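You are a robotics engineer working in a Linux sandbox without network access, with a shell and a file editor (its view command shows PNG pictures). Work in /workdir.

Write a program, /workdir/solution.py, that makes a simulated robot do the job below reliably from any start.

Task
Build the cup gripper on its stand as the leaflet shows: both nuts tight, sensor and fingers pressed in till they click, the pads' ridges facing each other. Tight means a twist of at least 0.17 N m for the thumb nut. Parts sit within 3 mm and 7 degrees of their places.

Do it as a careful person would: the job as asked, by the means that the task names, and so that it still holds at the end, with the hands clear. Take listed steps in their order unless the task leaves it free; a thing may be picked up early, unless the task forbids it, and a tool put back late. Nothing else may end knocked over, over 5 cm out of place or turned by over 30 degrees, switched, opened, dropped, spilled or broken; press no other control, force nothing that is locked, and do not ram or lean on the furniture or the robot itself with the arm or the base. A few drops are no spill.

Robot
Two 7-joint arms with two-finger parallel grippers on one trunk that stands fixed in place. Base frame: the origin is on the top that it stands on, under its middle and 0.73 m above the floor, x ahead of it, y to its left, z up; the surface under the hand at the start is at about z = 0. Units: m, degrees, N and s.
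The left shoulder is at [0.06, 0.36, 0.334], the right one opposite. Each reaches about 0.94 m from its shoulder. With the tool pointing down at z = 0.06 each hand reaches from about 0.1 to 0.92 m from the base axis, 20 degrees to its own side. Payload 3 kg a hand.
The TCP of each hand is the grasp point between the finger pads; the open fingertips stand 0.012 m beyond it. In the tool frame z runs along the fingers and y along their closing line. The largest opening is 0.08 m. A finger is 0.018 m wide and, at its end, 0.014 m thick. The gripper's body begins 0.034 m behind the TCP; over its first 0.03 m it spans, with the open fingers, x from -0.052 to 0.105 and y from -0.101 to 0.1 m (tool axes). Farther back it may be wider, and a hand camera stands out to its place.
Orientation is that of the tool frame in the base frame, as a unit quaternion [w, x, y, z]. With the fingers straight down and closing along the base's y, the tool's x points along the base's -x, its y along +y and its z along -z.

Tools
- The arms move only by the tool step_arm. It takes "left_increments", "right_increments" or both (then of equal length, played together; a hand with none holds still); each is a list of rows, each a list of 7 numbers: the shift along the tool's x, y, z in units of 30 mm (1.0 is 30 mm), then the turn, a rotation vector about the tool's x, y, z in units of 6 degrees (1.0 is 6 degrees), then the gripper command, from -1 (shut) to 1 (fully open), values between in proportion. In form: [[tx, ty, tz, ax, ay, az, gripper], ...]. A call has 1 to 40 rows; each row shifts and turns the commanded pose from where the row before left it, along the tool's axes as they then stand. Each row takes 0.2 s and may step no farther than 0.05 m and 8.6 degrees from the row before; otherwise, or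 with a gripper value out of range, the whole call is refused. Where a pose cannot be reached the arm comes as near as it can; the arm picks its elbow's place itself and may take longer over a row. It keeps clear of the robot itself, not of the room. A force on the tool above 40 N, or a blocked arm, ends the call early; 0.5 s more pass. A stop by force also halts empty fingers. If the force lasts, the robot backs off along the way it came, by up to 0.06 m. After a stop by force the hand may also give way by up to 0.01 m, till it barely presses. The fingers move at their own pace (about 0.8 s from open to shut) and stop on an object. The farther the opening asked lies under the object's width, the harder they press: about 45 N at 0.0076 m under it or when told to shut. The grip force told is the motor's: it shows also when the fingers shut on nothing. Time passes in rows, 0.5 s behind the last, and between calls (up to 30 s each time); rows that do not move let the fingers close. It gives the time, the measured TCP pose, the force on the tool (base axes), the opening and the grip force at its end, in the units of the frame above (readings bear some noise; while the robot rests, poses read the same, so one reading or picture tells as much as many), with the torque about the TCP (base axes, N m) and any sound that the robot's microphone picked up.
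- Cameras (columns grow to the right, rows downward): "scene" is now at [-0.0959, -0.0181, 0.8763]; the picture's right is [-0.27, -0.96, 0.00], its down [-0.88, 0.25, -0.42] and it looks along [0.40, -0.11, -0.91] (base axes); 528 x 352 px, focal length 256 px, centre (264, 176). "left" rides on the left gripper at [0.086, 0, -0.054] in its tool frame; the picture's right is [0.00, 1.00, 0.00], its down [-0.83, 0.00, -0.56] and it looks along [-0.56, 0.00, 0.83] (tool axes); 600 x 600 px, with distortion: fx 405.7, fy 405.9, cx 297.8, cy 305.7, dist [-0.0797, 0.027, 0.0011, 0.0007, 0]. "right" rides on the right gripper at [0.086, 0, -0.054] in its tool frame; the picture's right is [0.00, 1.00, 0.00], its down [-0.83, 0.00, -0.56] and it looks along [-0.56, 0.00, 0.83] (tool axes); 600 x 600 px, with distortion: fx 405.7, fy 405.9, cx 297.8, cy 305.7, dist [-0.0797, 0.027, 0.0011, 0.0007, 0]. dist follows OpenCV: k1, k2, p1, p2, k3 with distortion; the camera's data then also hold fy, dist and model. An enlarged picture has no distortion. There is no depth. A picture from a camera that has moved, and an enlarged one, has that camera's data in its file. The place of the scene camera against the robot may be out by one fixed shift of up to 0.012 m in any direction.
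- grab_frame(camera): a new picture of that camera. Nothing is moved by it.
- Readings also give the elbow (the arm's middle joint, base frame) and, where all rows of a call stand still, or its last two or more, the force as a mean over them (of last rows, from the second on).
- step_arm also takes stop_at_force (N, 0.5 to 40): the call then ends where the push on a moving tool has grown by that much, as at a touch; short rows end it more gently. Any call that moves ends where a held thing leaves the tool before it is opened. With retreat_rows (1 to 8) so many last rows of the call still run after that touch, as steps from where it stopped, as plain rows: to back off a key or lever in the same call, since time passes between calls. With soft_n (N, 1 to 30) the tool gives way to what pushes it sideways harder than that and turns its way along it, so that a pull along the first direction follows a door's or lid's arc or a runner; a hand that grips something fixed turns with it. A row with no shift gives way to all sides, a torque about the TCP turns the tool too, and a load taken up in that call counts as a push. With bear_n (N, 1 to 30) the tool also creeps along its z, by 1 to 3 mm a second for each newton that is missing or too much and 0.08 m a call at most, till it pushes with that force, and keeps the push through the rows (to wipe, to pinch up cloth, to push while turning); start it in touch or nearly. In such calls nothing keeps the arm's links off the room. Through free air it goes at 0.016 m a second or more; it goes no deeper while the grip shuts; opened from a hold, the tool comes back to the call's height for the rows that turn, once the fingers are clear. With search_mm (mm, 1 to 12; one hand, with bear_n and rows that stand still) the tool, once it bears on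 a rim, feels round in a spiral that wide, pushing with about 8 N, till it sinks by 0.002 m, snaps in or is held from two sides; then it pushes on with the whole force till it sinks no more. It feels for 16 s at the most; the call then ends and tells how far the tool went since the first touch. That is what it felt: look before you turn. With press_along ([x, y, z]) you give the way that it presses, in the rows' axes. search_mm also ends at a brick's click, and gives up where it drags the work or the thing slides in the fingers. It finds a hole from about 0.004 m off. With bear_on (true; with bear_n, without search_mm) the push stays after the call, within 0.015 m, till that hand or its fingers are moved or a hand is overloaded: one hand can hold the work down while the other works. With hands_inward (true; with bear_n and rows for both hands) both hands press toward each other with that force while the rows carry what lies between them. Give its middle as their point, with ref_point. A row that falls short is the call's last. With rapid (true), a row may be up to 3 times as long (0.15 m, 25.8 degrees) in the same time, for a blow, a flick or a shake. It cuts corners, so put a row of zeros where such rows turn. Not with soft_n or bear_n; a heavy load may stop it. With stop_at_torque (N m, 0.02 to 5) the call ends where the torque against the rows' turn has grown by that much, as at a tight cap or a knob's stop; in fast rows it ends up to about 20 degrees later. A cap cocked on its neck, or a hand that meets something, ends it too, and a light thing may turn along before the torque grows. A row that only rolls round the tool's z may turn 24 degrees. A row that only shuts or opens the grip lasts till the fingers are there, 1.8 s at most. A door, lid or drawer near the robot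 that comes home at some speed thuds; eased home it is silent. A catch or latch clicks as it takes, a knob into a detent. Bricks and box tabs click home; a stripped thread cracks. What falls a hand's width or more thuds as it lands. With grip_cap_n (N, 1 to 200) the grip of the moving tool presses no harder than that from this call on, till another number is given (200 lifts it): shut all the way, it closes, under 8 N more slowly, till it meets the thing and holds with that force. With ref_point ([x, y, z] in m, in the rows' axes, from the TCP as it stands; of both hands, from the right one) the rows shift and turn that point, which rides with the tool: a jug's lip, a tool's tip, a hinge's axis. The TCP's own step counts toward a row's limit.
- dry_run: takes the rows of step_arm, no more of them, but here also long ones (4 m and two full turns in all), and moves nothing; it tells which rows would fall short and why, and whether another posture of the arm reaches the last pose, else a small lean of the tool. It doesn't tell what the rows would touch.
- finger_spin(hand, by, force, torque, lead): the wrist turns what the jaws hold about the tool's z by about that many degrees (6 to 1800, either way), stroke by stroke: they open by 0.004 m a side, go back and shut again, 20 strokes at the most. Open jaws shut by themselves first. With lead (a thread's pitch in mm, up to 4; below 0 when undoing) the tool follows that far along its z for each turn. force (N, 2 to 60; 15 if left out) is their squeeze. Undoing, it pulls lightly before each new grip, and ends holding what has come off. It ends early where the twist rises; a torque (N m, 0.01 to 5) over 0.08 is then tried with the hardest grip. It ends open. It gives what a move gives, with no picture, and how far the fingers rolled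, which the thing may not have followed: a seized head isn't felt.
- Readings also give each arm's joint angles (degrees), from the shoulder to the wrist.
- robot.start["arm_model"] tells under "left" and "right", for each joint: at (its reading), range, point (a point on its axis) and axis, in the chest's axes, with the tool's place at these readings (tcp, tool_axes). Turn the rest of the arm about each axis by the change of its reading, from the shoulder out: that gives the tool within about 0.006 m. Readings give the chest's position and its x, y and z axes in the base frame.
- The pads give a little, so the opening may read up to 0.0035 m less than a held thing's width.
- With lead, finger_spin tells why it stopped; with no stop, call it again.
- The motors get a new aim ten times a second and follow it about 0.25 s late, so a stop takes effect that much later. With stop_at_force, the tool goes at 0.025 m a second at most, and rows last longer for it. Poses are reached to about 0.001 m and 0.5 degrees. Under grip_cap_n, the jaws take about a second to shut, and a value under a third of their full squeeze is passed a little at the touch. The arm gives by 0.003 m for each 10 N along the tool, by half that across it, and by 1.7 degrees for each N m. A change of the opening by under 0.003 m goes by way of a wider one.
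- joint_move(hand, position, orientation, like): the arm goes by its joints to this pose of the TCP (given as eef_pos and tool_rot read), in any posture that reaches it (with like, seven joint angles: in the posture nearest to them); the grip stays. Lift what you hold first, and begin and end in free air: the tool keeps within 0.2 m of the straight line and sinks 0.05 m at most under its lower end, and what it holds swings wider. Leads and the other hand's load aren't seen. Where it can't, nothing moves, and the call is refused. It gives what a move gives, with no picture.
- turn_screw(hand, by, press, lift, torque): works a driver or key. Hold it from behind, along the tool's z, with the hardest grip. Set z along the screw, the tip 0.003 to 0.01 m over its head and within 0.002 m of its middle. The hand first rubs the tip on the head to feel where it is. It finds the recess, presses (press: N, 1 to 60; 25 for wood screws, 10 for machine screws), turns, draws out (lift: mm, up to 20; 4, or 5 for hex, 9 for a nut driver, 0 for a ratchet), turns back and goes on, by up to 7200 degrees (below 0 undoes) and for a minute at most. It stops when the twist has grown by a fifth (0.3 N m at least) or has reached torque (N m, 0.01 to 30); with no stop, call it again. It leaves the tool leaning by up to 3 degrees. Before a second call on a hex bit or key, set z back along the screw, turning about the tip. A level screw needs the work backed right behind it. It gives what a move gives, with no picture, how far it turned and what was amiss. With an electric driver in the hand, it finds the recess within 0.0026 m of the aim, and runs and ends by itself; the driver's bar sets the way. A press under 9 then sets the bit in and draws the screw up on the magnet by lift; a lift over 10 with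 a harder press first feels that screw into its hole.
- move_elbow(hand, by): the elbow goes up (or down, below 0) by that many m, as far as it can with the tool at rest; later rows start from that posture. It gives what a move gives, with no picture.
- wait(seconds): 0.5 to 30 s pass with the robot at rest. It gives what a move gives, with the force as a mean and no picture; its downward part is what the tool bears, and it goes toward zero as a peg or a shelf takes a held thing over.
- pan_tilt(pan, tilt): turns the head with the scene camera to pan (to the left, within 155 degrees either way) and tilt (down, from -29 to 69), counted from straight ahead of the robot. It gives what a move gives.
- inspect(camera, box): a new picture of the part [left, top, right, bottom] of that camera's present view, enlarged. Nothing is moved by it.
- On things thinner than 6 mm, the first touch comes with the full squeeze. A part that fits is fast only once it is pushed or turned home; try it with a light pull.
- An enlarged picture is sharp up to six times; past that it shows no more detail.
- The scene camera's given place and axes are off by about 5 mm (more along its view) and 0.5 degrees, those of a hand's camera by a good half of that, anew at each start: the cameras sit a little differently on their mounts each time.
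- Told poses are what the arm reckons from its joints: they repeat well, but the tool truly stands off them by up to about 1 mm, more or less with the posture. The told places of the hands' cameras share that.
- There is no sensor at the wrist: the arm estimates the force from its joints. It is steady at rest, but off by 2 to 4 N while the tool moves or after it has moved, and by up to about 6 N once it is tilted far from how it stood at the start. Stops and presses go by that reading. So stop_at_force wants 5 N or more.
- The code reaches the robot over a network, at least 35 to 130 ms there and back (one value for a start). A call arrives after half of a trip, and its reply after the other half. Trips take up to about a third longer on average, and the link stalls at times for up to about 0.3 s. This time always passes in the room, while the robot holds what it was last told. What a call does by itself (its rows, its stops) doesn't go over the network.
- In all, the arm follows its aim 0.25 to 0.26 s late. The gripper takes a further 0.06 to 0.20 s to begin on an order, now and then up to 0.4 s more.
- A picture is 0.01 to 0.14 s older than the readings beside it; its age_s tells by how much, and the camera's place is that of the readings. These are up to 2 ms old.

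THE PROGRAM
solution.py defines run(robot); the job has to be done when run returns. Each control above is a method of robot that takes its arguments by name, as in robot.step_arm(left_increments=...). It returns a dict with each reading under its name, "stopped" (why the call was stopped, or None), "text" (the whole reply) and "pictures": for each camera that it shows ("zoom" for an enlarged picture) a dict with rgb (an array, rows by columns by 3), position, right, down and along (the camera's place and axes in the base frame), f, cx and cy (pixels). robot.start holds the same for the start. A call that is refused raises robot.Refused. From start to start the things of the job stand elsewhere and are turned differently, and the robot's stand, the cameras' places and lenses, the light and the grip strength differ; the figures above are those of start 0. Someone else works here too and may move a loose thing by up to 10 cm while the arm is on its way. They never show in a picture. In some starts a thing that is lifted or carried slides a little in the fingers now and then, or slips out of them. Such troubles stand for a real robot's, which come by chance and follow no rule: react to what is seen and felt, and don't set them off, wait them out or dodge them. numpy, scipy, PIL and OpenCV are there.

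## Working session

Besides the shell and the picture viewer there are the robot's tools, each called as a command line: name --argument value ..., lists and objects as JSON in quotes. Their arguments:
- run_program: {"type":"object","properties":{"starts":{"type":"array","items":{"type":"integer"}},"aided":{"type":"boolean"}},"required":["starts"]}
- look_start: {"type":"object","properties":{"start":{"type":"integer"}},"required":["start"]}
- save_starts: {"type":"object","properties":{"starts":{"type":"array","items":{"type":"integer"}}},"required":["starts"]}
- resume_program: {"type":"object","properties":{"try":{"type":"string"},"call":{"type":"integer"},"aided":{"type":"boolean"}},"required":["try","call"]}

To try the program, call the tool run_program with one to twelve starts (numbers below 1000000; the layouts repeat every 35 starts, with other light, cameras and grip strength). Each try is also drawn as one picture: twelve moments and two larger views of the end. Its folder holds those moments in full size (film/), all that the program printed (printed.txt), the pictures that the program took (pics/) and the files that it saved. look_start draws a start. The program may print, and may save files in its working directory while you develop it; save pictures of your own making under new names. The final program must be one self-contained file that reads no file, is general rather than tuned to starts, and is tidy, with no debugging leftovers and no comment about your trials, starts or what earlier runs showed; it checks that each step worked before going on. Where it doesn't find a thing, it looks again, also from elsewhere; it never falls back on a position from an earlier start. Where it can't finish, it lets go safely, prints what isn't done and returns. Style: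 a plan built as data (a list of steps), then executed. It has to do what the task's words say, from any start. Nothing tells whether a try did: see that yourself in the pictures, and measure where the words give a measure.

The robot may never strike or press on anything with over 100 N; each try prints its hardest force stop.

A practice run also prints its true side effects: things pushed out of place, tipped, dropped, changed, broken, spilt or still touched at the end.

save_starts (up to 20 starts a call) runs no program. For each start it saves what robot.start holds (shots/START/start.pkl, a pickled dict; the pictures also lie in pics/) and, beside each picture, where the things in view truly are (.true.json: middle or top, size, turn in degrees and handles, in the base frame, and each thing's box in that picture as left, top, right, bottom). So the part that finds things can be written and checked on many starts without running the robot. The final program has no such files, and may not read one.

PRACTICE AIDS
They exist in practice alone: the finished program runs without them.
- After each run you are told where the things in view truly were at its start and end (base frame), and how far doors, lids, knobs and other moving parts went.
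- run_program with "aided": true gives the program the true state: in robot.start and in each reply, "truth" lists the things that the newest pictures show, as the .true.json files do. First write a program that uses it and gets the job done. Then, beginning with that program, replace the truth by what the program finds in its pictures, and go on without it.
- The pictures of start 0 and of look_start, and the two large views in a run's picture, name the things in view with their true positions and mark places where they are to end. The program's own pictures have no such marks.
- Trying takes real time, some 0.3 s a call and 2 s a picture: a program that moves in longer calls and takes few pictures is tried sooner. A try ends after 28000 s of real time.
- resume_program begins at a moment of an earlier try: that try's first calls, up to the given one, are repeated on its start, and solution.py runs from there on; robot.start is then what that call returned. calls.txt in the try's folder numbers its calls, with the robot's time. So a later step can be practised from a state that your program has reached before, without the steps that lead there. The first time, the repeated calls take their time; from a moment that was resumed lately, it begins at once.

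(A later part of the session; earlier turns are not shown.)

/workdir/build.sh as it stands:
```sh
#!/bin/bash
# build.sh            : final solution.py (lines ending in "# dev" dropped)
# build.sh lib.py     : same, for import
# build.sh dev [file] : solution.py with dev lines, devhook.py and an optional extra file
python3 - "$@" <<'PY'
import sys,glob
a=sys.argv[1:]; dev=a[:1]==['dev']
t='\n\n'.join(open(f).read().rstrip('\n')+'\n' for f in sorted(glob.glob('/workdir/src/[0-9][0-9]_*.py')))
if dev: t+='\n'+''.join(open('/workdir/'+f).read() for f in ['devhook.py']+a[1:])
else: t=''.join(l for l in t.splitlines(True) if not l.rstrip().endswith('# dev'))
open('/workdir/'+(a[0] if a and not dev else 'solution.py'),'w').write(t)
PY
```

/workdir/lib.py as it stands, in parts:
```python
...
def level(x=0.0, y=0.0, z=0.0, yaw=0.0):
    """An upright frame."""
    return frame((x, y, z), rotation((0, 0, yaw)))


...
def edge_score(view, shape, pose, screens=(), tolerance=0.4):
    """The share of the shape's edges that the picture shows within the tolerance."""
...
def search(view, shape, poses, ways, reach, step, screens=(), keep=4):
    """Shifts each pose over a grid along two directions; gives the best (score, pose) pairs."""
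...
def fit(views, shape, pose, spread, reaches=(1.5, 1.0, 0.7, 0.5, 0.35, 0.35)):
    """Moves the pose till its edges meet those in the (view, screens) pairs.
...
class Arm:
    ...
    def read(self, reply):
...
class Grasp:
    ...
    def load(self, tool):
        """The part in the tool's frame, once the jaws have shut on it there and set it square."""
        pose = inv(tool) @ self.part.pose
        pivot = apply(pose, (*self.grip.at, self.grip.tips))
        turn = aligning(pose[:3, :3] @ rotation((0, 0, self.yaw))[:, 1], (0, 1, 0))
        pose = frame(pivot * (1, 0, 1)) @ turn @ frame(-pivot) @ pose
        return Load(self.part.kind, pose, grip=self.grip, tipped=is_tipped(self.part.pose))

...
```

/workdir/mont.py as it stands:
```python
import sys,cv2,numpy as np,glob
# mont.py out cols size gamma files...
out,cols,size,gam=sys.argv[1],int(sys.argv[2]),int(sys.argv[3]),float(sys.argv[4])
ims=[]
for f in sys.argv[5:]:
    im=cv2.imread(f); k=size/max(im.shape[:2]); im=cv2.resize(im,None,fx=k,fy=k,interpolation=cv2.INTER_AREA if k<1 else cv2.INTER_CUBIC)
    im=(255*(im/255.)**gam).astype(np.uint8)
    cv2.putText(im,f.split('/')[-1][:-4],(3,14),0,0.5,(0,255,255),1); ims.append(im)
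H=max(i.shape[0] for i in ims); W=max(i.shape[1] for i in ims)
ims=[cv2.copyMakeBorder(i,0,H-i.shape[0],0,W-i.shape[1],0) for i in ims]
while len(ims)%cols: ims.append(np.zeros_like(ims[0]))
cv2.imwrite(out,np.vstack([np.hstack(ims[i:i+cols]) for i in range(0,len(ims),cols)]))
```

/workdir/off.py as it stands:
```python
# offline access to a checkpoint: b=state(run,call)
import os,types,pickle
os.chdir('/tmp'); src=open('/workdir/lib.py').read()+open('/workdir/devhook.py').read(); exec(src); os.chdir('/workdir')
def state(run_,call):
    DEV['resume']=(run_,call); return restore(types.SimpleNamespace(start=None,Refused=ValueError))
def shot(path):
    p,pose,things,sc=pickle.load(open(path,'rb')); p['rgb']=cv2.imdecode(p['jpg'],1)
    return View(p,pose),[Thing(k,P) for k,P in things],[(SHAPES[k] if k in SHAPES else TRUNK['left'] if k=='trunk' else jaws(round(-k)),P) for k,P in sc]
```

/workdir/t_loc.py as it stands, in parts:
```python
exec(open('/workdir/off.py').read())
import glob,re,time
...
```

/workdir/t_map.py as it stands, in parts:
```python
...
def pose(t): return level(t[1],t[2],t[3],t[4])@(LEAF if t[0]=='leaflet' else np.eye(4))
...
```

```bash
cd /workdir && grep -vE "  #| dry " runs/029_start57/log.txt | cut -c1-210 | tail -110; tail -40 runs/029_start57/printed.txt | cut -c1-300
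```

```text
2110 grasp left finger(560,330,179|0.60) [560 330 48 yaw 89 tilt 0] 0 22.0 74
2110 grasp left finger(560,330,179|0.60) [560 330 48 yaw 89 tilt 0] 0 22.0 74
2110 grasp left finger(560,330,179|0.60) [560 330 48 yaw 89 tilt 0] 0 22.0 74
2110 grasp left finger(560,330,179|0.60) [560 330 48 yaw 89 tilt 0] 0 22.0 74
2110 grasp left finger(560,330,179|0.60) [560 330 48 yaw 89 tilt 0] 0 22.0 74
2110 grasp left finger(560,330,179|0.60) [560 330 48 yaw 89 tilt 0] 0 22.0 74
2110 grasp left finger(560,330,179|0.60) [560 330 48 yaw 89 tilt 0] 0 22.0 74
2110 grasp left finger(560,330,179|0.60) [560 330 48 yaw 89 tilt 0] 0 22.0 74
2110 grasp left finger(560,330,179|0.60) [560 330 48 yaw 89 tilt 0] 0 22.0 74
2110 grasp left finger(560,330,179|0.60) [560 330 48 yaw 89 tilt 0] 0 22.0 74
2110 SETBACK no way to take the part was found
2119 == checkpoint finger call 1459
2119 grasp left finger(560,330,179|0.60) [560 330 48 yaw 89 tilt 0] 0 22.0 74
2123    EXTRA step_arm {'the right forearm leant on something, up to 8 N': '', 'heard': 'pop'}
2123    stop right stopped in row 11 (right hand): the force on the tool passed its limit at 46 N (the readings are from after th [-343.76  -27.27 -121.54   50.17  -17.34  -55.29]
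2123 SETBACK the right hand was stopped on its way
2123 == checkpoint finger call 1461
2123 grasp left finger(560,330,179|0.60) [560 330 48 yaw 89 tilt 0] 0 22.0 74
2156   close 0.73 [ 0.06 -0.2  -0.5  -0.    0.   -0.04] 0.89
2159   took shut [-0.02  0.08  0.01  0.    0.    0.4 ] w 7.5 bias [-0.14  0.27 -0.02  0.3   0.13 -0.11] 0.85
2162   fitting [-50.   0.  95. 180.] 0.0 0
2168    EXTRA step_arm {'heard': 'thud, thud'}
2168    stop left stopped in row 26 (left hand): the held thing left the tool; the commanded pose is now the measured one [133.67  -2.93 -56.83  -0.2   -0.6  -97.06]
2168 SETBACK the left hand was stopped on its way
2184   located finger(651,409,113|0.03) [-0. -0.  1.  0.] 3 [536.75 178.34   0.   536.75 178.34 135.  ] 11
2212   located finger(347,215,93|0.70) [-0.01  1.   -0.07 16.53] 3 [374.79 208.17   0.   405.44 257.68 135.  ] 6
2212 == checkpoint finger call 1515
2212 grasp left finger(347,215,93|2.00) [396 218 16 yaw -176 tilt -21] 0 22.0 79
2228   close 0.9 [-0.1   0.17  0.39  0.05 -0.03 -0.03] 0.88
2231   took shut [-0.02  0.53 -1.28  0.51  0.07  0.22] w 7.5 bias [-0.01  0.03  0.13  0.    0.01 -0.02] 0.91
2234   load [ 0.23 -0.02 -0.09 -0.05 -0.03 -0.05] 0.87
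2234   put finger(440,240,3|0.60) [ 0. -0.  1.  0.] [439 243 49 yaw 92 tilt 71]
2244   load [ 0.07 -0.01 -0.03 -0.06  0.04 -0.04] 0.89
2253 == checkpoint finger call 1543
2253 grasp left finger(440,240,3|0.60) [440 240 48 yaw -176 tilt 0] 0 36.0 59
2274   close 0.55 [-0.14  0.1  -0.18 -0.    0.   -0.02] 0.85
2276   took shut [-0.05  0.12  0.    0.   -0.    0.32] w 21.5 bias [-0.25  0.12  0.08  0.18  0.36 -0.02] 0.76
2279   fitting [-50.   0.  95.   0.] 0.0 0
2284   load [-0.01 -0.03 -0.1   0.03 -0.64 -0.  ] 0.8
2288   load [ 0.15 -0.03 -0.08 -0.03 -0.07  0.01] 0.81
2288   aim stand [359.89  49.71  -0.24  89.88] base [0.26 0.19 0.01]
2289    miss [-0.05 -0.49 -0.36]
2291   entered [ 0.15 -0.59 10.54] [-1.  -0.9  0.2]
2293    EXTRA step_arm {'heard': 'snap'}
2293   lowered [-0.05 -0.39  0.64] [-0.9  0.   1.1]
2294 == checkpoint lowered call 1572
2299   seat [-0.46  0.12  0.01 -0.01 -0.14 -0.36] 0.86 stand [-0.18 -0.37  0.04 -0.03  0.01  0.05]
2299 == checkpoint pad call 1577
2299 grasp left pad(244,-126,53|0.78) [244 -126 23 yaw -126 tilt 0] 0 45.0 54
2310   close 0.81 [ 0.09  0.12  0.22  0.   -0.    0.19] 0.73
2312   took shut [-1.15  0.25  0.02  0.    0.   -0.32] w 30.8 bias [ 0.29  0.06  0.33 -0.01  0.29 -0.11] 0.8
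2315   fitting [-50.   0. 137.   0.] 0.0 0
2318   load [ 0.13  0.01 -0.28 -0.19 -0.55  0.08] 0.82
2322   load [ 0.17 -0.01 -0.13 -0.08 -0.09  0.02] 0.79
2322   aim stand [360.29  50.04   0.02  89.97] base [-0.04 -0.03 -0.02]
2324    miss [ 0.31 -0.2  -0.41]
2325   entered [ 0.31  0.6  24.79] [-0.7  0.6 -0.8]
2327   lowered [ 0.61 -0.8   0.99] [-0.7  1.3  1.2]
2329 == checkpoint lowered call 1605
2331    bore 8 [ 0.57 -0.98  0.51] [-2.4  1.6  8.5] 
2336   seat [-0.55 -1.04  0.42  0.07 -0.11  0.09] 0.81 stand [ 0.12  0.26 -0.1   0.   -0.02  0.01]
2336 == checkpoint pad call 1611
2336 grasp right pad(268,1,139|0.73) [265 3 25 yaw 49 tilt -12] 0 38.0 111
2363   close 0.82 [ 0.07 -0.01  0.01  0.    0.   -0.27] 0.69
2365   took shut [ 1.26 -0.51 -0.   -0.01  0.    3.08] w 21.2 bias [ 0.02  0.39  0.04  0.64 -0.09 -0.06] 0.86
2369   load [-0.03 -0.01 -0.02  0.   -0.22  0.09] 0.88
2369   put pad(230,-116,-95|0.60) [ 0. -0.  1.  0.] [232 -118 25 yaw 171 tilt -11]
2376   load [-0.27 -0.03  0.26 -0.13 -0.17  0.04] 0.89
2382    stop right stopped in row 8 (right hand): the force on the tool changed by as much as was asked; the commanded pose now l [ 0.64  0.24 -1.41 -0.51  0.15 -0.96]
2385 == checkpoint pad call 1641
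2385 grasp left pad(230,-116,-95|0.60) [230 -116 23 yaw -95 tilt 0] 0 45.0 78
2417   close 0.84 [ 0.08 -0.06 -0.04 -0.   -0.    0.12] 0.72
2419   took shut [ 1.53 -0.22  0.   -0.    0.   -0.46] w 30.8 bias [ 0.21  0.06 -0.47 -0.08  0.73  0.01] 0.65
2422   fitting [ 50.   0. 137. 180.] 0.0 3
2427   load [-0.34  0.04  0.14 -0.15  0.44  0.09] 0.87
2431   load [ 0.29 -0.   -0.07 -0.05  0.02  0.01] 0.91
2431   aim stand [360.3   49.87  -0.15  89.96] base [-0.13 -0.24 -0.05]
2432    miss [0.26 0.45 0.12]
2434    EXTRA step_arm {'heard': 'snap'}
2434    stop left stopped in row 5 (left hand): the force on the tool changed by as much as was asked; the commanded pose now li [ 0.15  0.24 -5.82  0.19  0.27 -0.39]
2434   lowered [ 0.26  0.15 30.82] [-0.6  0.1  0.5]
2451    EXTRA step_arm {'the left tool went since the first touch': [-0.0005, 0.0011, -0.0001]}
2451    bore 10 [-0.4  0.9 -0.2] [-1.8 -1.4  8.1] 
2451   searched [-0.14  1.05 30.62] [-1.8 -1.4  8.1]
2451 SETBACK not lowered
2452   fitting [ 50.   0. 137. 180.] 0.0 3
2455   load [-0.3   0.01  0.07 -0.01 -0.04 -0.  ] 0.87
2459   load [ 0.32 -0.   -0.11  0.07  0.05 -0.04] 0.9
2459   aim stand [360.22  49.64  -0.09  89.99] base [ 0.19 -0.19 -0.01]
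2460    miss [-0.5  -0.21 -0.55]
2462    stop left stopped in row 5 (left hand): the force on the tool changed by as much as was asked; the commanded pose now li [-0.32  0.18 -5.85 -0.09  0.02  0.69]
2462   lowered [ 0.2  -0.31 30.85] [-0.8 -0.6 -0.6]
2479    EXTRA step_arm {'the left tool went since the first touch': [0.0012, -0.0014, 0.0]}
2479    bore 10 [ 1.3 -1.5 -0.2] [-1.3  3.8  7.2] 
2479   searched [ 1.5  -1.81 30.65] [-1.3  3.8  7.2]
2479 SETBACK not lowered
2480   fitting [ 50.   0. 137. 180.] 0.0 3
2483   load [-0.35  0.02  0.11 -0.1  -0.12 -0.04] 0.82
2487   load [ 0.27 -0.01 -0.07  0.09  0.05 -0.05] 0.9
2487   aim stand [359.98  49.49  -0.1   89.89] base [-0.2  -0.15  0.01]
2488    miss [ 0.02 -0.08 -0.09]
2490    stop left stopped in row 5 (left hand): the force on the tool changed by as much as was asked; the commanded pose now li [-0.28  0.5  -5.71 -0.04 -0.15 -0.53]
2490   lowered [ 0.52 -0.28 30.71] [ 0.  -0.8  1.7]
2499    EXTRA step_arm {'the left tool went since the first touch': [-0.0003, -0.0008, -0.0297]}
2499    bore 10 [ -0.2  -1.1 -29.9] [-1.8 -1.3  1.1] 
2499   searched [ 0.32 -1.38  0.81] [-1.8 -1.3  1.1]
2500 == checkpoint lowered call 1699
2502    bore 8 [ 0.7 -0.6 -0.1] [-3.4  0.3  7.7] 
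2508   seat [ 0.23  1.05 -0.18 -0.11 -0.19  0.55] 0.68 stand [ 0.29 -0.27 -0.3  -0.03 -0.05  0.13]
2515 end 1707
adapter disc: the disc did not come up
thumb nuts: the right hand was stopped on its way
fingers: the finger is no longer where it was
fingers: the finger is not as it seemed
fingers: no way to take the part was found
fingers: the right hand was stopped on its way
fingers: the left hand was stopped on its way
The cup gripper is built.
```

```bash
cd /workdir && for s in 68 55 52; do echo == $s; grep -vE "  #| dry " runs/029_start$s/log.txt | awk '/checkpoint slide/{p=1} p' | grep -E "checkpoint|aim|seat|entered|lowered|searched|SETBACK" | grep -v "checkpoint lowered" | cut -c1-150 | head -64; done
```

```text
== 68
 466 == checkpoint slide call 332
 491   aim stand [360.19 150.31  -0.14  89.88] base [-0.   -0.03 -0.18]
 493   entered [0.36 0.14 6.4 ] [-3.5 -2.  -1.2]
 494   lowered [-0.04  0.24  0.3 ] [-3.1  0.1 -0.2]
 500   seat [ 0.1  -0.31  0.74 -0.01  0.22  0.6 ] 0.74 stand [-0.05 -0.01 -0.05 -0.06 -0.   -0.01]
 500 == checkpoint slide call 365
 524   aim stand [360.12 149.59  -0.05  89.77] base [ 0.1   0.03 -0.28]
 526   entered [-0.2  -0.06  6.11] [-1.5 -2.1 -1.3]
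 528   lowered [ 0.2  -0.26  0.51] [-1.6  0.5 -0.9]
 533   seat [ 0.47 -0.03  1.34 -0.04  0.    0.03] 0.61 stand [ 0.09  0.25 -0.37  0.03  0.01  0.02]
 533 == checkpoint stop call 398
 556   aim stand [360.13 150.26   0.03  89.88] base [ 0.04 -0.02 -0.22]
 559   entered [-0.47  0.93  6.06] [-2.  -0.3 -0.5]
 561   lowered [-0.27  0.33  1.16] [-2.8  1.2  1. ]
 567   seat [-0.16 -0.11  0.39 -0.   -0.02  0.04] 0.79 stand [-0.33 -0.07  0.13 -0.   -0.02 -0.01]
 567 == checkpoint stop call 432
 601 == checkpoint stop call 460
 625   aim stand [360.05 149.98  -0.04  89.76] base [ 0.19  0.01 -0.19]
 628   entered [-0.35 -0.05  6.05] [-1.9  0.9 -0.4]
 629   lowered [-0.15 -0.05  0.65] [-1.7 -0.1 -0.9]
 635   seat [-0.62  0.03  0.9   0.01 -0.02  0.24] 0.52 stand [-0.3   0.15 -0.22 -0.05  0.06  0.16]
 635 == checkpoint cover call 493
 657   aim stand [359.92 150.09   0.03  89.9 ] base [-0.01 -0.05  0.01]
 660   entered [ 0.4   0.51 11.07] [-1.7 -1.  -0.1]
 662   lowered [0.5  0.51 1.07] [-0.1 -1.7 -1.7]
 668   seat [-0.43  0.45 -0.27  0.   -0.05 -0.22] 0.85 stand [ 0.09  0.06  0.04 -0.01  0.05  0.04]
 668 == checkpoint nut call 526
 690   aim stand [360.18 150.04  -0.16  89.89] base [ 0.   -0.18 -0.11]
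 692   lowered [-0.29  0.3   4.95] [-1.2 -0.9 -1.6]
 819   seat [ 0.09 -0.04 -0.03  0.04 -0.03  0.  ] 0.82 stand [-0.16 -0.05  0.08 -0.    0.02  0.04]
 819 == checkpoint nut call 636
 843   aim stand [359.87 150.02  -0.35  89.85] base [-0.15 -0.   -0.04]
 846   lowered [-0.09  0.66  4.99] [-2.2 -0.6  0.7]
 973   seat [0.18 0.02 0.32 0.   0.03 0.  ] 0.81 stand [-0.03  0.29 -0.02  0.01  0.03  0.02]
1007 == checkpoint sensor call 766
1043 == checkpoint sensor call 804
1063   aim stand [360.01 150.03  -0.02  89.91] base [-0.07 -0.04  0.11]
1066   entered [-0.19 -0.14  3.76] [-1.5 -0.2  0. ]
1067   lowered [-0.09  0.66  0.46] [ 0.9  2.  -1.7]
1073   seat [ 0.49 -0.04  0.06 -0.06  0.08 -0.  ] 0.8 stand [ 0.01  0.1  -0.07  0.01  0.03  0.01]
1073 == checkpoint finger call 837
1097   aim stand [360.18 150.22   0.13  89.99] base [-0.27 -0.13  0.15]
1100   entered [ 0.19  0.01 10.27] [-2.1 -1.   0. ]
1102   lowered [0.19 0.01 1.07] [-1.4  0.6  2.1]
1111   seat [-0.02 -0.59 -0.06  0.2  -0.05  0.03] 0.87 stand [-0.1   0.22 -0.18  0.02 -0.04 -0.  ]
1111 == checkpoint finger call 872
1133   aim stand [360.24 150.03  -0.3   89.86] base [ 0.05 -0.24  0.05]
1135   entered [ 0.33 -0.63 14.  ] [-3.7  1.3 10.7]
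1137   lowered [ 0.23 -0.73 14.2 ] [-1.6  1.   4.1]
1143   searched [ 0.33 -2.83  0.5 ] [-1.9 -1.5  0.7]
1149   seat [ 0.92 -0.18 -0.59 -0.11  0.02  0.79] 0.5 stand [-0.41  0.42 -0.15  0.02  0.07  0.07]
1149 == checkpoint pad call 906
1172   aim stand [360.2  150.26  -0.17  89.93] base [0.03 0.03 0.19]
1175   entered [ 0.42  0.5  25.11] [-2.6 -1.1  0.1]
1177   lowered [ 0.32 -0.1   1.31] [-1.7 -1.5  2.8]
1185   seat [ 0.43 -0.98  0.05  0.22  0.14  0.58] 0.87 stand [-0.12  0.16 -0.05  0.01 -0.02 -0.05]
1185 == checkpoint pad call 940
1210   aim stand [360.13 149.97  -0.23  89.93] base [ 0.4   0.1  -0.03]
1212   entered [ 0.63 -0.43 31.  ] [-2.7  2.6 11.1]
1213   lowered [ 0.43 -0.83 31.1 ] [-0.4 -0.8  2.8]
1230   searched [ 1.83 -1.53 30.8 ] [-0.7  3.5  6.6]
1230 SETBACK not lowered
1237   aim stand [359.89 149.79  -0.12  89.92] base [0.49 0.26 0.11]
1241   lowered [ 0.36 -0.85 30.83] [-2.2  0.1  1.4]
== 55
 487 == checkpoint slide call 386
 516   aim stand [360.61 -49.39  -0.3   90.27] base [-0.08 -0.12 -0.33]
 519   entered [ 0.08 -0.43  5.83] [ 0.2 -0.4 -1.6]
 520   lowered [ 0.08 -0.33  0.13] [-1.  -0.5  0. ]
 526   seat [ 0.73  0.31  0.64 -0.04  0.12 -0.48] 0.58 stand [ 0.28 -0.36 -0.38 -0.   -0.01  0.11]
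 526 == checkpoint slide call 419
 565   aim stand [360.14 -49.67   0.04  90.23] base [ 0.01 -0.29  0.33]
 568   entered [-0.25 -0.41  5.73] [-0.2 -0.5  1.8]
 569   lowered [-0.05 -0.11  1.33] [0.9 1.  3.8]
 575   seat [ 0.31 -0.88  0.06  0.04  0.07  0.28] 0.69 stand [-0.04  0.08  0.1   0.04  0.02  0.  ]
 575 == checkpoint stop call 455
 601   aim stand [359.93 -49.88   0.14  90.25] base [-0.21 -0.39  0.06]
 604   entered [0.46 0.02 5.52] [-0.4  0.2  1.4]
 605   lowered [ 0.76 -0.18  0.52] [-0.4 -1.   1.4]
 611   seat [-0.54 -0.37  0.42  0.01 -0.07  0.  ] 0.76 stand [ 0.48 -0.19  0.11  0.03  0.02  0.03]
 611 == checkpoint stop call 488
 635   aim stand [360.1  -49.89   0.13  90.14] base [-0.06 -0.17  0.14]
 637   entered [-0.37  0.12  5.94] [-0.4 -1.1  0.4]
 638   lowered [0.33 0.12 0.54] [0.  0.6 2.2]
 644   seat [ 0.44 -0.31  0.42  0.03  0.02 -0.08] 0.63 stand [ 0.3   0.25 -0.23  0.1  -0.05 -0.05]
 644 == checkpoint cover call 521
 668   aim stand [360.11 -49.59   0.1   90.18] base [ 0.03  0.17 -0.04]
 671   entered [-0.1   0.24 10.77] [0.2 0.3 1.1]
 673   lowered [0.2  0.04 1.17] [ 1.3 -0.7  1.1]
 679   seat [ 0.04 -0.02 -0.38  0.   -0.01 -0.08] 0.92 stand [ 0.28 -0.1   0.09  0.02  0.04  0.15]
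 679 == checkpoint nut call 554
 702   aim stand [359.89 -49.89  -0.15  90.21] base [-0.29  0.17 -0.11]
 704   entered [0.04 0.4  4.79] [-2.4  2.8 11.1]
 705   lowered [0.04 0.2  4.49] [-3.   2.5 12.6]
 833   seat [ 0.29 -0.09  0.53  0.01  0.01  0.  ] 0.93 stand [ 0.42  0.2  -0.22  0.1   0.02  0.05]
 833 == checkpoint nut call 665
 858   aim stand [360.27 -49.9   -0.12  90.21] base [-0.15 -0.08 -0.06]
 861   lowered [-0.35 -0.48  5.23] [-0.5 -0.5  2. ]
 992   seat [ 0.02 -0.21  0.1   0.02  0.04 -0.  ] 0.85 stand [0.04 0.21 0.22 0.06 0.02 0.07]
1027 == checkpoint sensor call 794
1064   aim stand [360.45 -49.1   -0.41  90.46] base [ 0.22 -0.06 -0.  ]
1066   entered [-0.12  0.14  0.45] [0.6 1.7 1.1]
1066   lowered [-0.12  0.14  0.45] [0.6 1.7 1.1]
1070 == checkpoint sensor call 826
1091   aim stand [360.79 -49.86  -0.36  90.3 ] base [ 0.07 -0.04  0.14]
1094   entered [-0.07 -0.27  3.23] [ 0.7  1.2 -0.3]
1095   lowered [-0.57 -0.07  0.13] [-0.3 -2.5  1.1]
1101   seat [ 0.45  0.13  0.24 -0.03  0.01  0.  ] 0.8 stand [ 0.28  0.36 -0.34  0.02 -0.01 -0.05]
1101 == checkpoint finger call 859
1106 SETBACK the finger is not as it seemed
1125 == checkpoint finger call 882
1156   aim stand [360.5  -49.69  -0.52  90.43] base [-0.25  0.44  0.02]
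1158   entered [-0.33  0.06  9.83] [ 0.2  0.7 -1.5]
1160   lowered [0.17 0.26 0.03] [-1.6  1.1  0.5]
1166   seat [ 0.54 -0.24 -0.3   0.04  0.15 -0.15] 0.78 stand [ 0.08  0.02 -0.25  0.    0.    0.05]
1166 == checkpoint finger call 915
1190   aim stand [360.54 -49.69  -0.21  90.4 ] base [-0.02 -0.28  0.15]
1193   entered [-0.24  0.16  9.93] [-3.2  1.   0.8]
1195   lowered [-0.44  0.26 -0.27] [-2.1 -0.2  0.9]
1200   seat [ 0.12 -0.26 -0.46  0.01 -0.04  0.43] 0.86 stand [-0.12  0.29 -0.09  0.06 -0.01  0.07]
1200 == checkpoint pad call 948
1246   aim stand [360.25 -50.     0.18  90.35] base [-0.41 -0.51  0.01]
1249   entered [-0.61 -0.28 24.82] [0.5 0.3 0. ]
1251   lowered [-0.71 -0.48  0.72] [ 1.2 -1.   0.5]
1260   seat [-0.53 -1.03  0.34  0.19 -0.13  0.26] 0.78 stand [ 0.19  0.15 -0.02  0.03 -0.02 -0.07]
1260 == checkpoint pad call 987
1299 == checkpoint pad call 1021
1336   aim stand [360.21 -50.    -0.19  90.09] base [0.18 0.82 0.14]
1338   entered [ 0.08 -0.21 24.71] [-0.5 -1.1  1.6]
== 52
 496 == checkpoint slide call 332
 526 == checkpoint slide call 360
 554   aim stand [ 359.74 -150.03   -0.24   90.17] base [ 0.03 -0.15 -0.04]
 557   entered [0.23 0.04 5.92] [-0.5  0.8 -1.9]
 558   lowered [0.23 0.24 0.62] [-0.6 -0.3 -0.5]
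 564   seat [-0.04  0.17  0.88 -0.06  0.15 -0.19] 0.64 stand [-0.1  -0.26 -0.08  0.03 -0.01  0.06]
 564 == checkpoint slide call 393
 582 SETBACK the left hand was stopped on its way
 586 == checkpoint slide call 401
 598 SETBACK the left hand was stopped on its way
 601 == checkpoint slide call 414
 644 == checkpoint slide call 448
 688 == checkpoint slide call 490
 717 == checkpoint slide call 530
 751 == checkpoint slide call 570
 792   aim stand [ 359.4  -149.35   -0.06   90.27] base [ 0.01 -0.16 -0.02]
 795   entered [-0.13  0.09  6.07] [ 0.1  1.8 -0.1]
 796   lowered [-0.23  0.09  1.27] [0.4 0.4 2.1]
 802   seat [ 0.15 -0.32  0.82 -0.08  0.   -0.25] 0.59 stand [ 0.12  0.04  0.16  0.05 -0.05  0.01]
 802 == checkpoint stop call 607
 828   aim stand [ 359.69 -150.15    0.06   90.19] base [-0.41 -0.35  0.15]
 831   entered [0.39 0.43 6.13] [ 1.1  0.2 -0.1]
 832   lowered [0.59 0.43 0.43] [0.5 0.2 0.2]
 838   seat [-0.82 -0.09 -0.3   0.05 -0.1  -0.51] 0.61 stand [-0.12 -0.02  0.15  0.02 -0.04  0.  ]
 838 == checkpoint stop call 645
 863   aim stand [ 359.27 -149.51   -0.16   90.31] base [ 0.09 -0.21 -0.09]
 866   entered [0.04 0.32 5.6 ] [-0.1  0.2 -0.5]
 867   lowered [ 0.24 -0.08  0.9 ] [-0.1  0.8  3.1]
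 873   seat [0.1  0.07 0.1  0.02 0.01 0.58] 0.54 stand [ 0.43  0.4   0.15  0.13 -0.   -0.04]
 873 == checkpoint cover call 679
 907 == checkpoint cover call 707
 937 == checkpoint cover call 735
 960   aim stand [ 359.63 -149.86    0.01   90.43] base [-0.27 -0.19  0.06]
 963   entered [ 0.13  0.19 10.09] [ 0.4  1.2 -0.3]
 964   lowered [ 0.13 -0.11  0.09] [ 1.5  1.2 -0.6]
 971   seat [-0.74 -0.08  0.09 -0.04 -0.36  0.13] 0.88 stand [ 0.78  0.16 -0.12  0.08  0.06 -0.01]
 971 == checkpoint nut call 768
 993   aim stand [ 359.89 -149.62   -0.05   90.38] base [-0.07 -0.15  0.12]
 996   lowered [-0.12 -0.52  5.81] [0.7 1.5 0.4]
1000   searched [-0.12 -0.52  5.71] [ 1.7  0.7 -0.1]
1000 SETBACK not lowered
1008   aim stand [ 359.84 -149.72   -0.     90.3 ] base [-0.17 -0.1   0.06]
1010   lowered [-0.15 -0.38  5.29] [0.5 0.8 0. ]
1139   seat [-0.07 -0.59 -0.06  0.07  0.02  0.  ] 0.69 stand [ 0.17  0.2  -0.16  0.03  0.02  0.04]
1139 == checkpoint nut call 892
1159 == checkpoint nut call 916
1203   aim stand [ 360.36 -149.49   -0.15   89.9 ] base [ 0.23 -0.53  0.1 ]
1207   lowered [-0.8   0.32  5.4 ] [-1.8  1.8  0.3]
1222   searched [-0.6  -0.48  4.  ] [-0.8  0.4 -1.3]
1350   seat [-0.17 -0.06  0.42  0.01 -0.01  0.  ] 0.79 stand [ 0.4  -0.15 -0.03 -0.03  0.    0.06]
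1400 == checkpoint sensor call 1052
1421   aim stand [ 359.57 -149.77   -0.1    90.32] base [-0.1  -0.09  0.05]
1424   entered [0.04 0.29 3.66] [0.3 0.9 0.6]
1425   lowered [-0.06 -0.11  0.26] [1.1 0.1 1.3]
1431   seat [ 0.12 -0.24  0.04  0.07  0.03  0.  ] 0.79 stand [ 0.38  0.15 -0.11  0.09  0.04  0.06]
1431 == checkpoint finger call 1085
1454   aim stand [ 359.68 -149.98   -0.1    90.28] base [0.17 0.1  0.03]
1458   entered [-0.04 -0.4  10.16] [0.2 1.8 1.5]
1460   lowered [-0.34 -0.2   0.06] [ 0.2 -0.4  1.5]
1465   seat [-0.24  0.25 -0.04 -0.06 -0.13  0.54] 0.67 stand [ 0.3  -0.2   0.02 -0.01  0.03  0.04]
1465 == checkpoint finger call 1119
1490   aim stand [ 359.22 -149.41   -0.21   90.35] base [0.15 0.01 0.11]
1493   entered [-0.13  0.23 10.04] [0.4 0.  1.2]
1495   lowered [-0.13  0.33 -0.06] [-0.3  1.1  0.6]
```

```bash
cd /workdir && for s in 68 55 52; do echo == $s; grep -E "slide" runs/029_start$s/truth.txt | awk '$0 ~ / (9[0-9]|10[0-9])\.[0-9]* *\]/' | tail -12; done; ls runs/029_start68 | grep -v "^o[0-9]" | head -50
```

```text
== 68
 493 toothed slide [360. 134. 105.] -89.0 1
 494 toothed slide [360. 134.  99.] -89.0 1
 526 toothed slide [360. 164. 105.] 90.0 0
 528 toothed slide [360. 164.  99.] 90.0 0
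 561 toothed slide [360. 133.  99.] -89.0 0
 563 toothed slide [360. 162.  99.] 91.0 0
== 55
 519 toothed slide [361. -34. 105.] 90.0 1
 520 toothed slide [361. -34.  99.] 90.0 1
 568 toothed slide [361. -66. 104.] -89.0 1
 569 toothed slide [361. -65.  99.] -89.0 1
== 52
 557 toothed slide [ 360. -134.  105.] 90.0 1
 558 toothed slide [ 360. -134.  100.] 90.0 1
 795 toothed slide [ 360. -165.  104.] -90.0 0
 796 toothed slide [ 360. -164.   99.] -90.0 0
1493 toothed slide [ 360. -166.   99.] -90.0 0
calls.txt
film
film.png
log.txt
pics
printed.txt
solution.py
state103.pkl
state131.pkl
state159.pkl
state164.pkl
state194.pkl
state222.pkl
state227.pkl
state258.pkl
state263.pkl
state291.pkl
state296.pkl
state327.pkl
state332.pkl
state360.pkl
state365.pkl
state393.pkl
state398.pkl
state427.pkl
state432.pkl
state460.pkl
state488.pkl
state493.pkl
state521.pkl
state526.pkl
state553.pkl
state636.pkl
state664.pkl
state766.pkl
state804.pkl
state832.pkl
state837.pkl
state866.pkl
state872.pkl
state901.pkl
state906.pkl
state934.pkl
state940.pkl
state996.pkl
truth.txt
```

```bash
cd /workdir && ./build.sh lib.py && cat > t_run.py <<'EOF'
exec(open('/workdir/off.py').read())
import glob,re
for run_ in sys.argv[1:]:
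    print(run_)
    for f in sorted(glob.glob('/workdir/runs/%s/o*.pkl'%run_)):
        n=f.split('/')[-1]
        if not re.search(r'(seat|hover)_(slide|finger|pad)',n): continue
        v,T,sc=shot(f); t=T[0]
        xs=np.arange(-6,6.1,.5)
        s=np.array([edge_score(v,t.shape,t.pose@level(x),sc) for x in xs])
        best=t.pose@level(xs[s.argmax()])
        best=fit([(v,sc)],t.shape,best,(1,.5,0,0,0,.5),(.7,.5,.35,.35))
        print(n[:-4].ljust(20),np.round(t.pose[:3,3],1),'->',np.round(best[:3,3],1),'%.2f'%s[12],'%.2f'%edge_score(v,t.shape,best,sc),' '.join('%d'%(10*x) for x in s))
EOF
export OMP_NUM_THREADS=1; python3 t_run.py 029_start68 029_start52 029_start57 029_start55; python3 - <<'EOF'
import json
d=json.load(open('/workdir/shots/0/pics/000_scene.true.json'))
for t in (d if isinstance(d,list) else d['things']): print({k:t[k] for k in t if k in('name','size')})
EOF
```

```text
029_start68
o101_seat_slide      [360.3 100.4  88.6] -> [360.3 100.4  88.6] 0.73 0.71 3 3 3 3 4 4 4 4 4 4 4 5 7 5 4 5 5 4 4 4 4 4 4 5 5
o110_seat_slide      [360.  199.3  88.9] -> [360.  199.2  88.9] 0.61 0.60 4 5 3 3 3 4 4 4 4 4 4 4 6 5 5 5 4 4 3 3 3 4 3 3 3
o189_hover_slide     [360.6 100.1  88.1] -> [360.5 100.1  88.1] 0.83 0.89 3 3 2 3 3 3 3 4 5 5 4 6 8 6 5 5 5 5 4 4 4 4 5 5 5
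o190_seat_finger     [360.5 100.1  95.2] -> [360.5 100.1  95.2] 0.85 0.85 3 3 2 2 3 4 4 5 5 6 6 7 8 6 5 5 5 4 3 3 2 2 4 4 2
o198_hover_slide     [360.1 199.6  87.6] -> [359.9 202.2  87.6] 0.35 0.57 2 2 3 2 2 2 4 4 2 2 2 2 3 3 2 2 1 3 3 2 1 2 4 1 2
o199_seat_finger     [360.2 200.8  94.1] -> [360.5 195.8  94.2] 0.51 0.80 5 5 6 5 4 4 4 4 4 3 3 3 5 4 3 3 4 3 3 2 2 2 3 3 2
o207_hover_finger    [360.6 100.3  95.2] -> [360.7  99.9  95.2] 0.71 0.90 2 2 2 2 4 5 4 5 6 7 7 8 7 5 4 4 4 3 2 2 3 3 2 2 3
o208_seat_pad        [360.8 100.6 136.6] -> [360.8 100.6 136.6] 0.78 0.79 3 3 3 3 3 3 3 3 3 3 4 5 7 7 6 6 6 6 4 4 4 4 4 4 4
o216_hover_finger    [360.2 201.4  95. ] -> [360.7 196.3  95. ] 0.44 0.87 4 4 5 5 3 4 4 4 4 4 3 3 4 4 3 2 3 3 2 3 2 2 2 2 2
o220_hover_finger    [359.9 201.3  95.1] -> [360.1 197.3  95.1] 0.37 0.50 3 3 3 4 4 4 3 3 4 4 3 2 3 3 2 2 2 2 2 2 3 2 2 3 3
o224_hover_finger    [360.4 200.5  95.2] -> [360.4 195.3  95.2] 0.41 0.42 1 3 4 3 3 2 2 2 3 4 3 4 4 3 3 3 3 2 2 2 2 1 1 2 2
o225_seat_pad        [360.4 199.8 137.5] -> [360.4 199.8 137.5] 0.61 0.63 3 3 3 3 3 3 3 3 4 6 5 5 6 4 5 4 3 3 4 4 3 3 2 3 4
029_start52
o109_seat_slide      [ 360.  -100.1   88.6] -> [ 360.  -100.1   88.6] 0.65 0.65 3 3 3 3 4 4 3 3 3 4 4 5 6 4 4 4 4 4 4 4 4 4 4 4 5
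o146_seat_slide      [ 360.1 -199.2   88.9] -> [ 360.1 -199.1   88.9] 0.59 0.59 5 5 3 3 4 4 4 4 4 4 5 4 5 5 5 5 5 4 4 4 4 4 4 4 4
o239_hover_slide     [ 359.8 -100.1   87.9] -> [ 359.8 -100.4   87.9] 0.76 0.85 6 4 4 4 4 5 5 5 5 5 5 5 7 8 6 6 6 5 5 5 6 5 5 5 6
o240_seat_finger     [359.4 -99.8  95.1] -> [ 359.4 -100.8   95.1] 0.61 0.82 3 3 3 3 3 4 5 5 6 6 8 7 6 6 6 6 5 3 3 2 2 2 3 3 3
o248_hover_slide     [ 359.9 -199.1   87.8] -> [ 359.9 -199.2   87.8] 0.76 0.70 4 5 3 4 3 3 3 5 4 4 3 4 7 5 3 3 4 3 3 3 3 3 4 3 2
o249_seat_finger     [ 360.  -199.1   95. ] -> [ 360.  -199.2   95. ] 0.82 0.82 3 3 3 2 2 3 3 4 5 5 5 7 8 7 6 6 6 6 4 3 2 2 2 2 3
o257_hover_finger    [ 359.2 -101.1   95.4] -> [359.3 -99.2  95.4] 0.64 0.76 3 3 3 3 3 4 3 4 4 4 4 5 6 5 5 6 6 4 5 5 3 3 2 2 2
o258_seat_pad        [ 359.3 -101.1  136.7] -> [ 359.4 -101.2  136.7] 0.89 0.92 4 3 3 3 4 3 3 3 3 4 5 6 8 8 6 5 5 5 5 4 4 4 4 4 4
o266_hover_finger    [ 360.8 -199.6   95.4] -> [ 360.6 -199.7   95.4] 0.77 0.87 2 3 3 3 3 3 4 3 5 6 5 6 7 5 3 3 3 3 3 3 1 1 1 1 1
o267_seat_pad        [ 360.9 -200.2  137.5] -> [ 360.9 -200.3  137.5] 0.89 0.86 3 2 3 3 3 3 3 4 4 4 6 8 8 7 6 6 5 4 5 5 4 3 3 3 3
029_start57
o104_seat_slide      [359.8  -0.   88.7] -> [359.8  -0.   88.7] 0.70 0.70 5 4 3 4 4 3 4 4 4 4 4 5 7 5 4 4 4 4 3 3 3 3 3 3 4
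o113_seat_slide      [360.9  98.7  87.4] -> [360.9  96.5  87.4] 0.54 0.58 4 4 5 4 4 4 4 4 4 4 5 5 5 5 5 5 5 5 4 5 4 4 4 4 3
o256_hover_slide     [361.   98.7  87.7] -> [361.   98.2  87.7] 0.56 0.64 2 2 3 2 3 3 3 3 3 4 4 4 5 6 4 3 4 4 3 2 3 3 3 3 4
o257_seat_finger     [361.1  99.9  95.1] -> [361.2  98.4  95.1] 0.64 0.80 2 3 3 3 4 5 5 5 6 7 6 6 6 5 5 4 4 4 3 3 3 3 3 2 3
o369_hover_slide     [359.7  -0.5  87.8] -> [359.7   0.8  87.8] 0.33 0.64 5 3 3 3 3 3 3 3 2 2 4 4 3 4 6 5 3 4 4 3 3 3 3 3 3
o370_seat_finger     [360.1  -0.9  95.1] -> [360.1  -0.9  95.1] 0.84 0.82 2 2 3 3 3 4 4 5 5 5 4 6 8 6 4 4 4 3 3 3 3 3 4 3 2
o378_hover_finger    [360.2  -0.5  95.3] -> [360.   -2.1  95.3] 0.66 0.74 2 4 4 4 4 5 4 4 6 6 5 5 6 5 4 3 3 3 3 2 2 3 3 2 2
o379_seat_pad        [361.1  -0.4 137.1] -> [361.2  -0.4 137.1] 0.80 0.84 3 3 3 4 3 3 3 3 3 4 5 6 7 6 6 6 6 6 5 4 4 4 4 4 4
o394_hover_finger    [361.5  99.4  95.2] -> [361.4  93.8  95.2] 0.32 0.40 2 3 2 2 2 1 1 2 2 1 1 3 3 2 1 1 3 2 2 2 2 1 1 2 2
o398_hover_finger    [361.3  99.6  95.2] -> [361.3  94.6  95.2] 0.30 0.37 2 2 3 2 2 2 2 1 2 2 2 2 3 3 2 1 2 2 1 1 2 2 2 3 2
o402_hover_finger    [361.2  99.   95.2] -> [361.1  93.8  95.2] 0.43 0.91 6 7 9 6 6 5 4 4 4 4 3 4 4 2 2 2 3 2 2 2 2 1 2 1 2
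o403_seat_pad        [361.3  99.4 136.2] -> [361.5  96.8 136.3] 0.69 0.88 3 3 3 4 4 4 4 5 4 5 4 4 6 7 6 5 6 8 7 5 5 4 3 3 3
029_start55
o113_seat_slide      [361.    0.2  87.9] -> [361.    0.1  87.9] 0.57 0.60 3 3 3 3 3 3 3 3 3 3 4 4 5 5 3 4 4 3 4 4 4 3 3 3 4
o122_seat_slide      [361.3 -99.4  88.2] -> [361.3 -99.4  88.2] 0.69 0.69 4 3 3 4 4 3 5 5 5 4 4 5 6 6 6 5 5 5 5 5 4 4 5 5 5
o197_hover_slide     [361.   -0.1  87.4] -> [361.3   0.3  87.4] 0.38 0.75 1 1 1 2 2 2 2 2 2 2 3 6 3 1 1 1 0 2 1 2 1 3 2 1 1
o198_seat_finger     [360.   -0.1  94.2] -> [359.9  -0.1  94.2] 0.76 0.75 1 2 2 1 2 2 2 2 2 2 2 2 7 2 2 3 2 2 2 2 2 2 2 1 2
o206_hover_slide     [362.2 -99.4  87.8] -> [362.4 -99.3  87.8] 0.59 0.65 2 1 2 2 2 3 2 2 1 2 1 3 5 3 3 1 1 1 2 1 1 2 1 2 3
o207_seat_finger     [361.2 -99.7  94.5] -> [361.2 -99.7  94.5] 0.87 0.87 2 1 1 2 2 2 2 2 3 4 2 2 8 2 3 3 1 2 2 2 2 1 1 1 2
o215_hover_finger    [ 361.4 -100.3   95.5] -> [ 361.4 -100.    95.5] 0.80 0.90 2 2 2 2 2 3 4 4 5 7 7 6 7 8 6 5 4 3 3 2 2 1 2 2 1
o216_seat_pad        [ 361.6 -100.4  137.3] -> [ 361.6 -100.4  137.3] 0.80 0.79 3 3 3 3 3 4 4 4 3 5 6 6 7 7 6 5 6 5 4 4 3 4 4 4 4
o231_hover_finger    [360.8  -0.8  95.1] -> [361.   -0.9  95.1] 0.84 0.92 2 1 2 2 2 2 2 3 3 4 5 6 8 7 4 5 5 4 4 5 5 4 4 4 3
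o232_seat_pad        [361.2  -0.4 136.8] -> [361.2  -0.4 136.8] 0.84 0.85 3 3 5 4 5 4 4 6 7 6 5 6 8 7 5 5 4 4 3 3 2 3 3 3 3
{'name': 'adapter disc', 'size': [0.058, 0.058, 0.012]}
{'name': 'light ring', 'size': [0.058, 0.058, 0.01]}
{'name': 'motor block', 'size': [0.058, 0.058, 0.048]}
{'name': 'rail housing', 'size': [0.166, 0.052, 0.019]}
{'name': 'cover plate', 'size': [0.064, 0.052, 0.01]}
{'name': 'toothed slide', 'size': [0.092, 0.038, 0.022]}
{'name': 'end stop', 'size': [0.012, 0.02, 0.022]}
{'name': 'toothed slide', 'size': [0.092, 0.038, 0.022]}
{'name': 'end stop', 'size': [0.012, 0.02, 0.022]}
{'name': 'cup pad', 'size': [0.024, 0.031, 0.034]}
{'name': 'thumb nut', 'size': [0.023, 0.022, 0.016]}
{'name': 'gripper finger', 'size': [0.014, 0.028, 0.072]}
{'name': 'thumb nut', 'size': [0.023, 0.022, 0.016]}
{'name': 'gripper finger', 'size': [0.014, 0.028, 0.072]}
{'name': 'leaflet', 'size': [0.42, 0.193, 0.265]}
{'name': 'parts holder', 'size': [0.17, 0.056, 0.024]}
```

```bash
cd /workdir && python3 mont.py /tmp/m.png 2 700 1 runs/029_start68/o101_seat_slide.jpg runs/029_start68/o110_seat_slide.jpg runs/029_start57/o113_seat_slide.jpg runs/029_start68/o198_hover_slide.jpg; grep -E "slide" runs/029_start57/truth.txt | tail -12;  grep -E "slide|stop|pinion" runs/029_start68/truth.txt | awk '$1>515 && $1<700' | tail -40
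```

```text
 514 toothed slide [360.  35. 104.] -90.0 0
 516 toothed slide [360.  35.  99.] -90.0 0
 554 toothed slide [ 303. -323.   17.] 99.0 0
 555 toothed slide [ 304. -324.   87.] 99.0 0
 559 toothed slide [417.  65. 138.] 90.0 0
 562 toothed slide [361.  64. 124.] 90.0 0
 563 toothed slide [361.  65. 115.] 90.0 0
 565 toothed slide [361.  64. 110.] 90.0 1
 567 toothed slide [361.  65. 104.] 90.0 1
 568 toothed slide [361.  65.  99.] 90.0 0
2123 toothed slide [360.  60.  99.] 90.0 1
2291 toothed slide [360.  34.  99.] -90.0 0
 516 toothed slide [583. -95.  87.] 141.0 0
 519 toothed slide [415. 165. 139.] 90.0 0
 521 toothed slide [360. 164. 126.] 90.0 0
 523 toothed slide [360. 164. 116.] 90.0 0
 525 toothed slide [360. 164. 112.] 90.0 0
 526 toothed slide [360. 164. 105.] 90.0 0
 528 toothed slide [360. 164.  99.] 90.0 0
 547 end stop [460. 437.  18.] 129.0 0
 548 end stop [460. 437.  87.] 129.0 0
 551 end stop [415.  76. 140.] 90.0 0
 554 end stop [361.  77. 126.] 90.0 0
 555 end stop [361.  77. 116.] 90.0 0
 557 end stop [361.  77. 111.] 90.0 1
 559 end stop [360.  77. 104.] 90.0 1
 561 toothed slide [360. 133.  99.] -89.0 0
 561 end stop [360.  77. 100.] 90.0 1
 563 toothed slide [360. 162.  99.] 91.0 0
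 583 end stop [468. 247.  18.] -56.0 0
 585 end stop [468. 247.  88.] -56.0 0
 590 end stop [530. -90.  87.] -56.0 1
 591 end stop [531. -90.  88.] -56.0 1
 594 end stop [531. -90.  29.] -56.0 1
 595 end stop [531. -90.  17.] -56.0 1
 597 end stop [531. -90.  11.] -56.0 1
 617 end stop [531. -91.  88.] -56.0 0
 621 end stop [416. 223. 139.] -90.0 0
 623 end stop [361. 222. 126.] -90.0 0
 624 end stop [360. 222. 116.] -90.0 0
 626 end stop [360. 222. 111.] -90.0 1
 628 end stop [360. 222. 105.] -90.0 1
 629 end stop [360. 222.  99.] -90.0 1
 632 end stop [360. 221.  99.] -90.0 0
```

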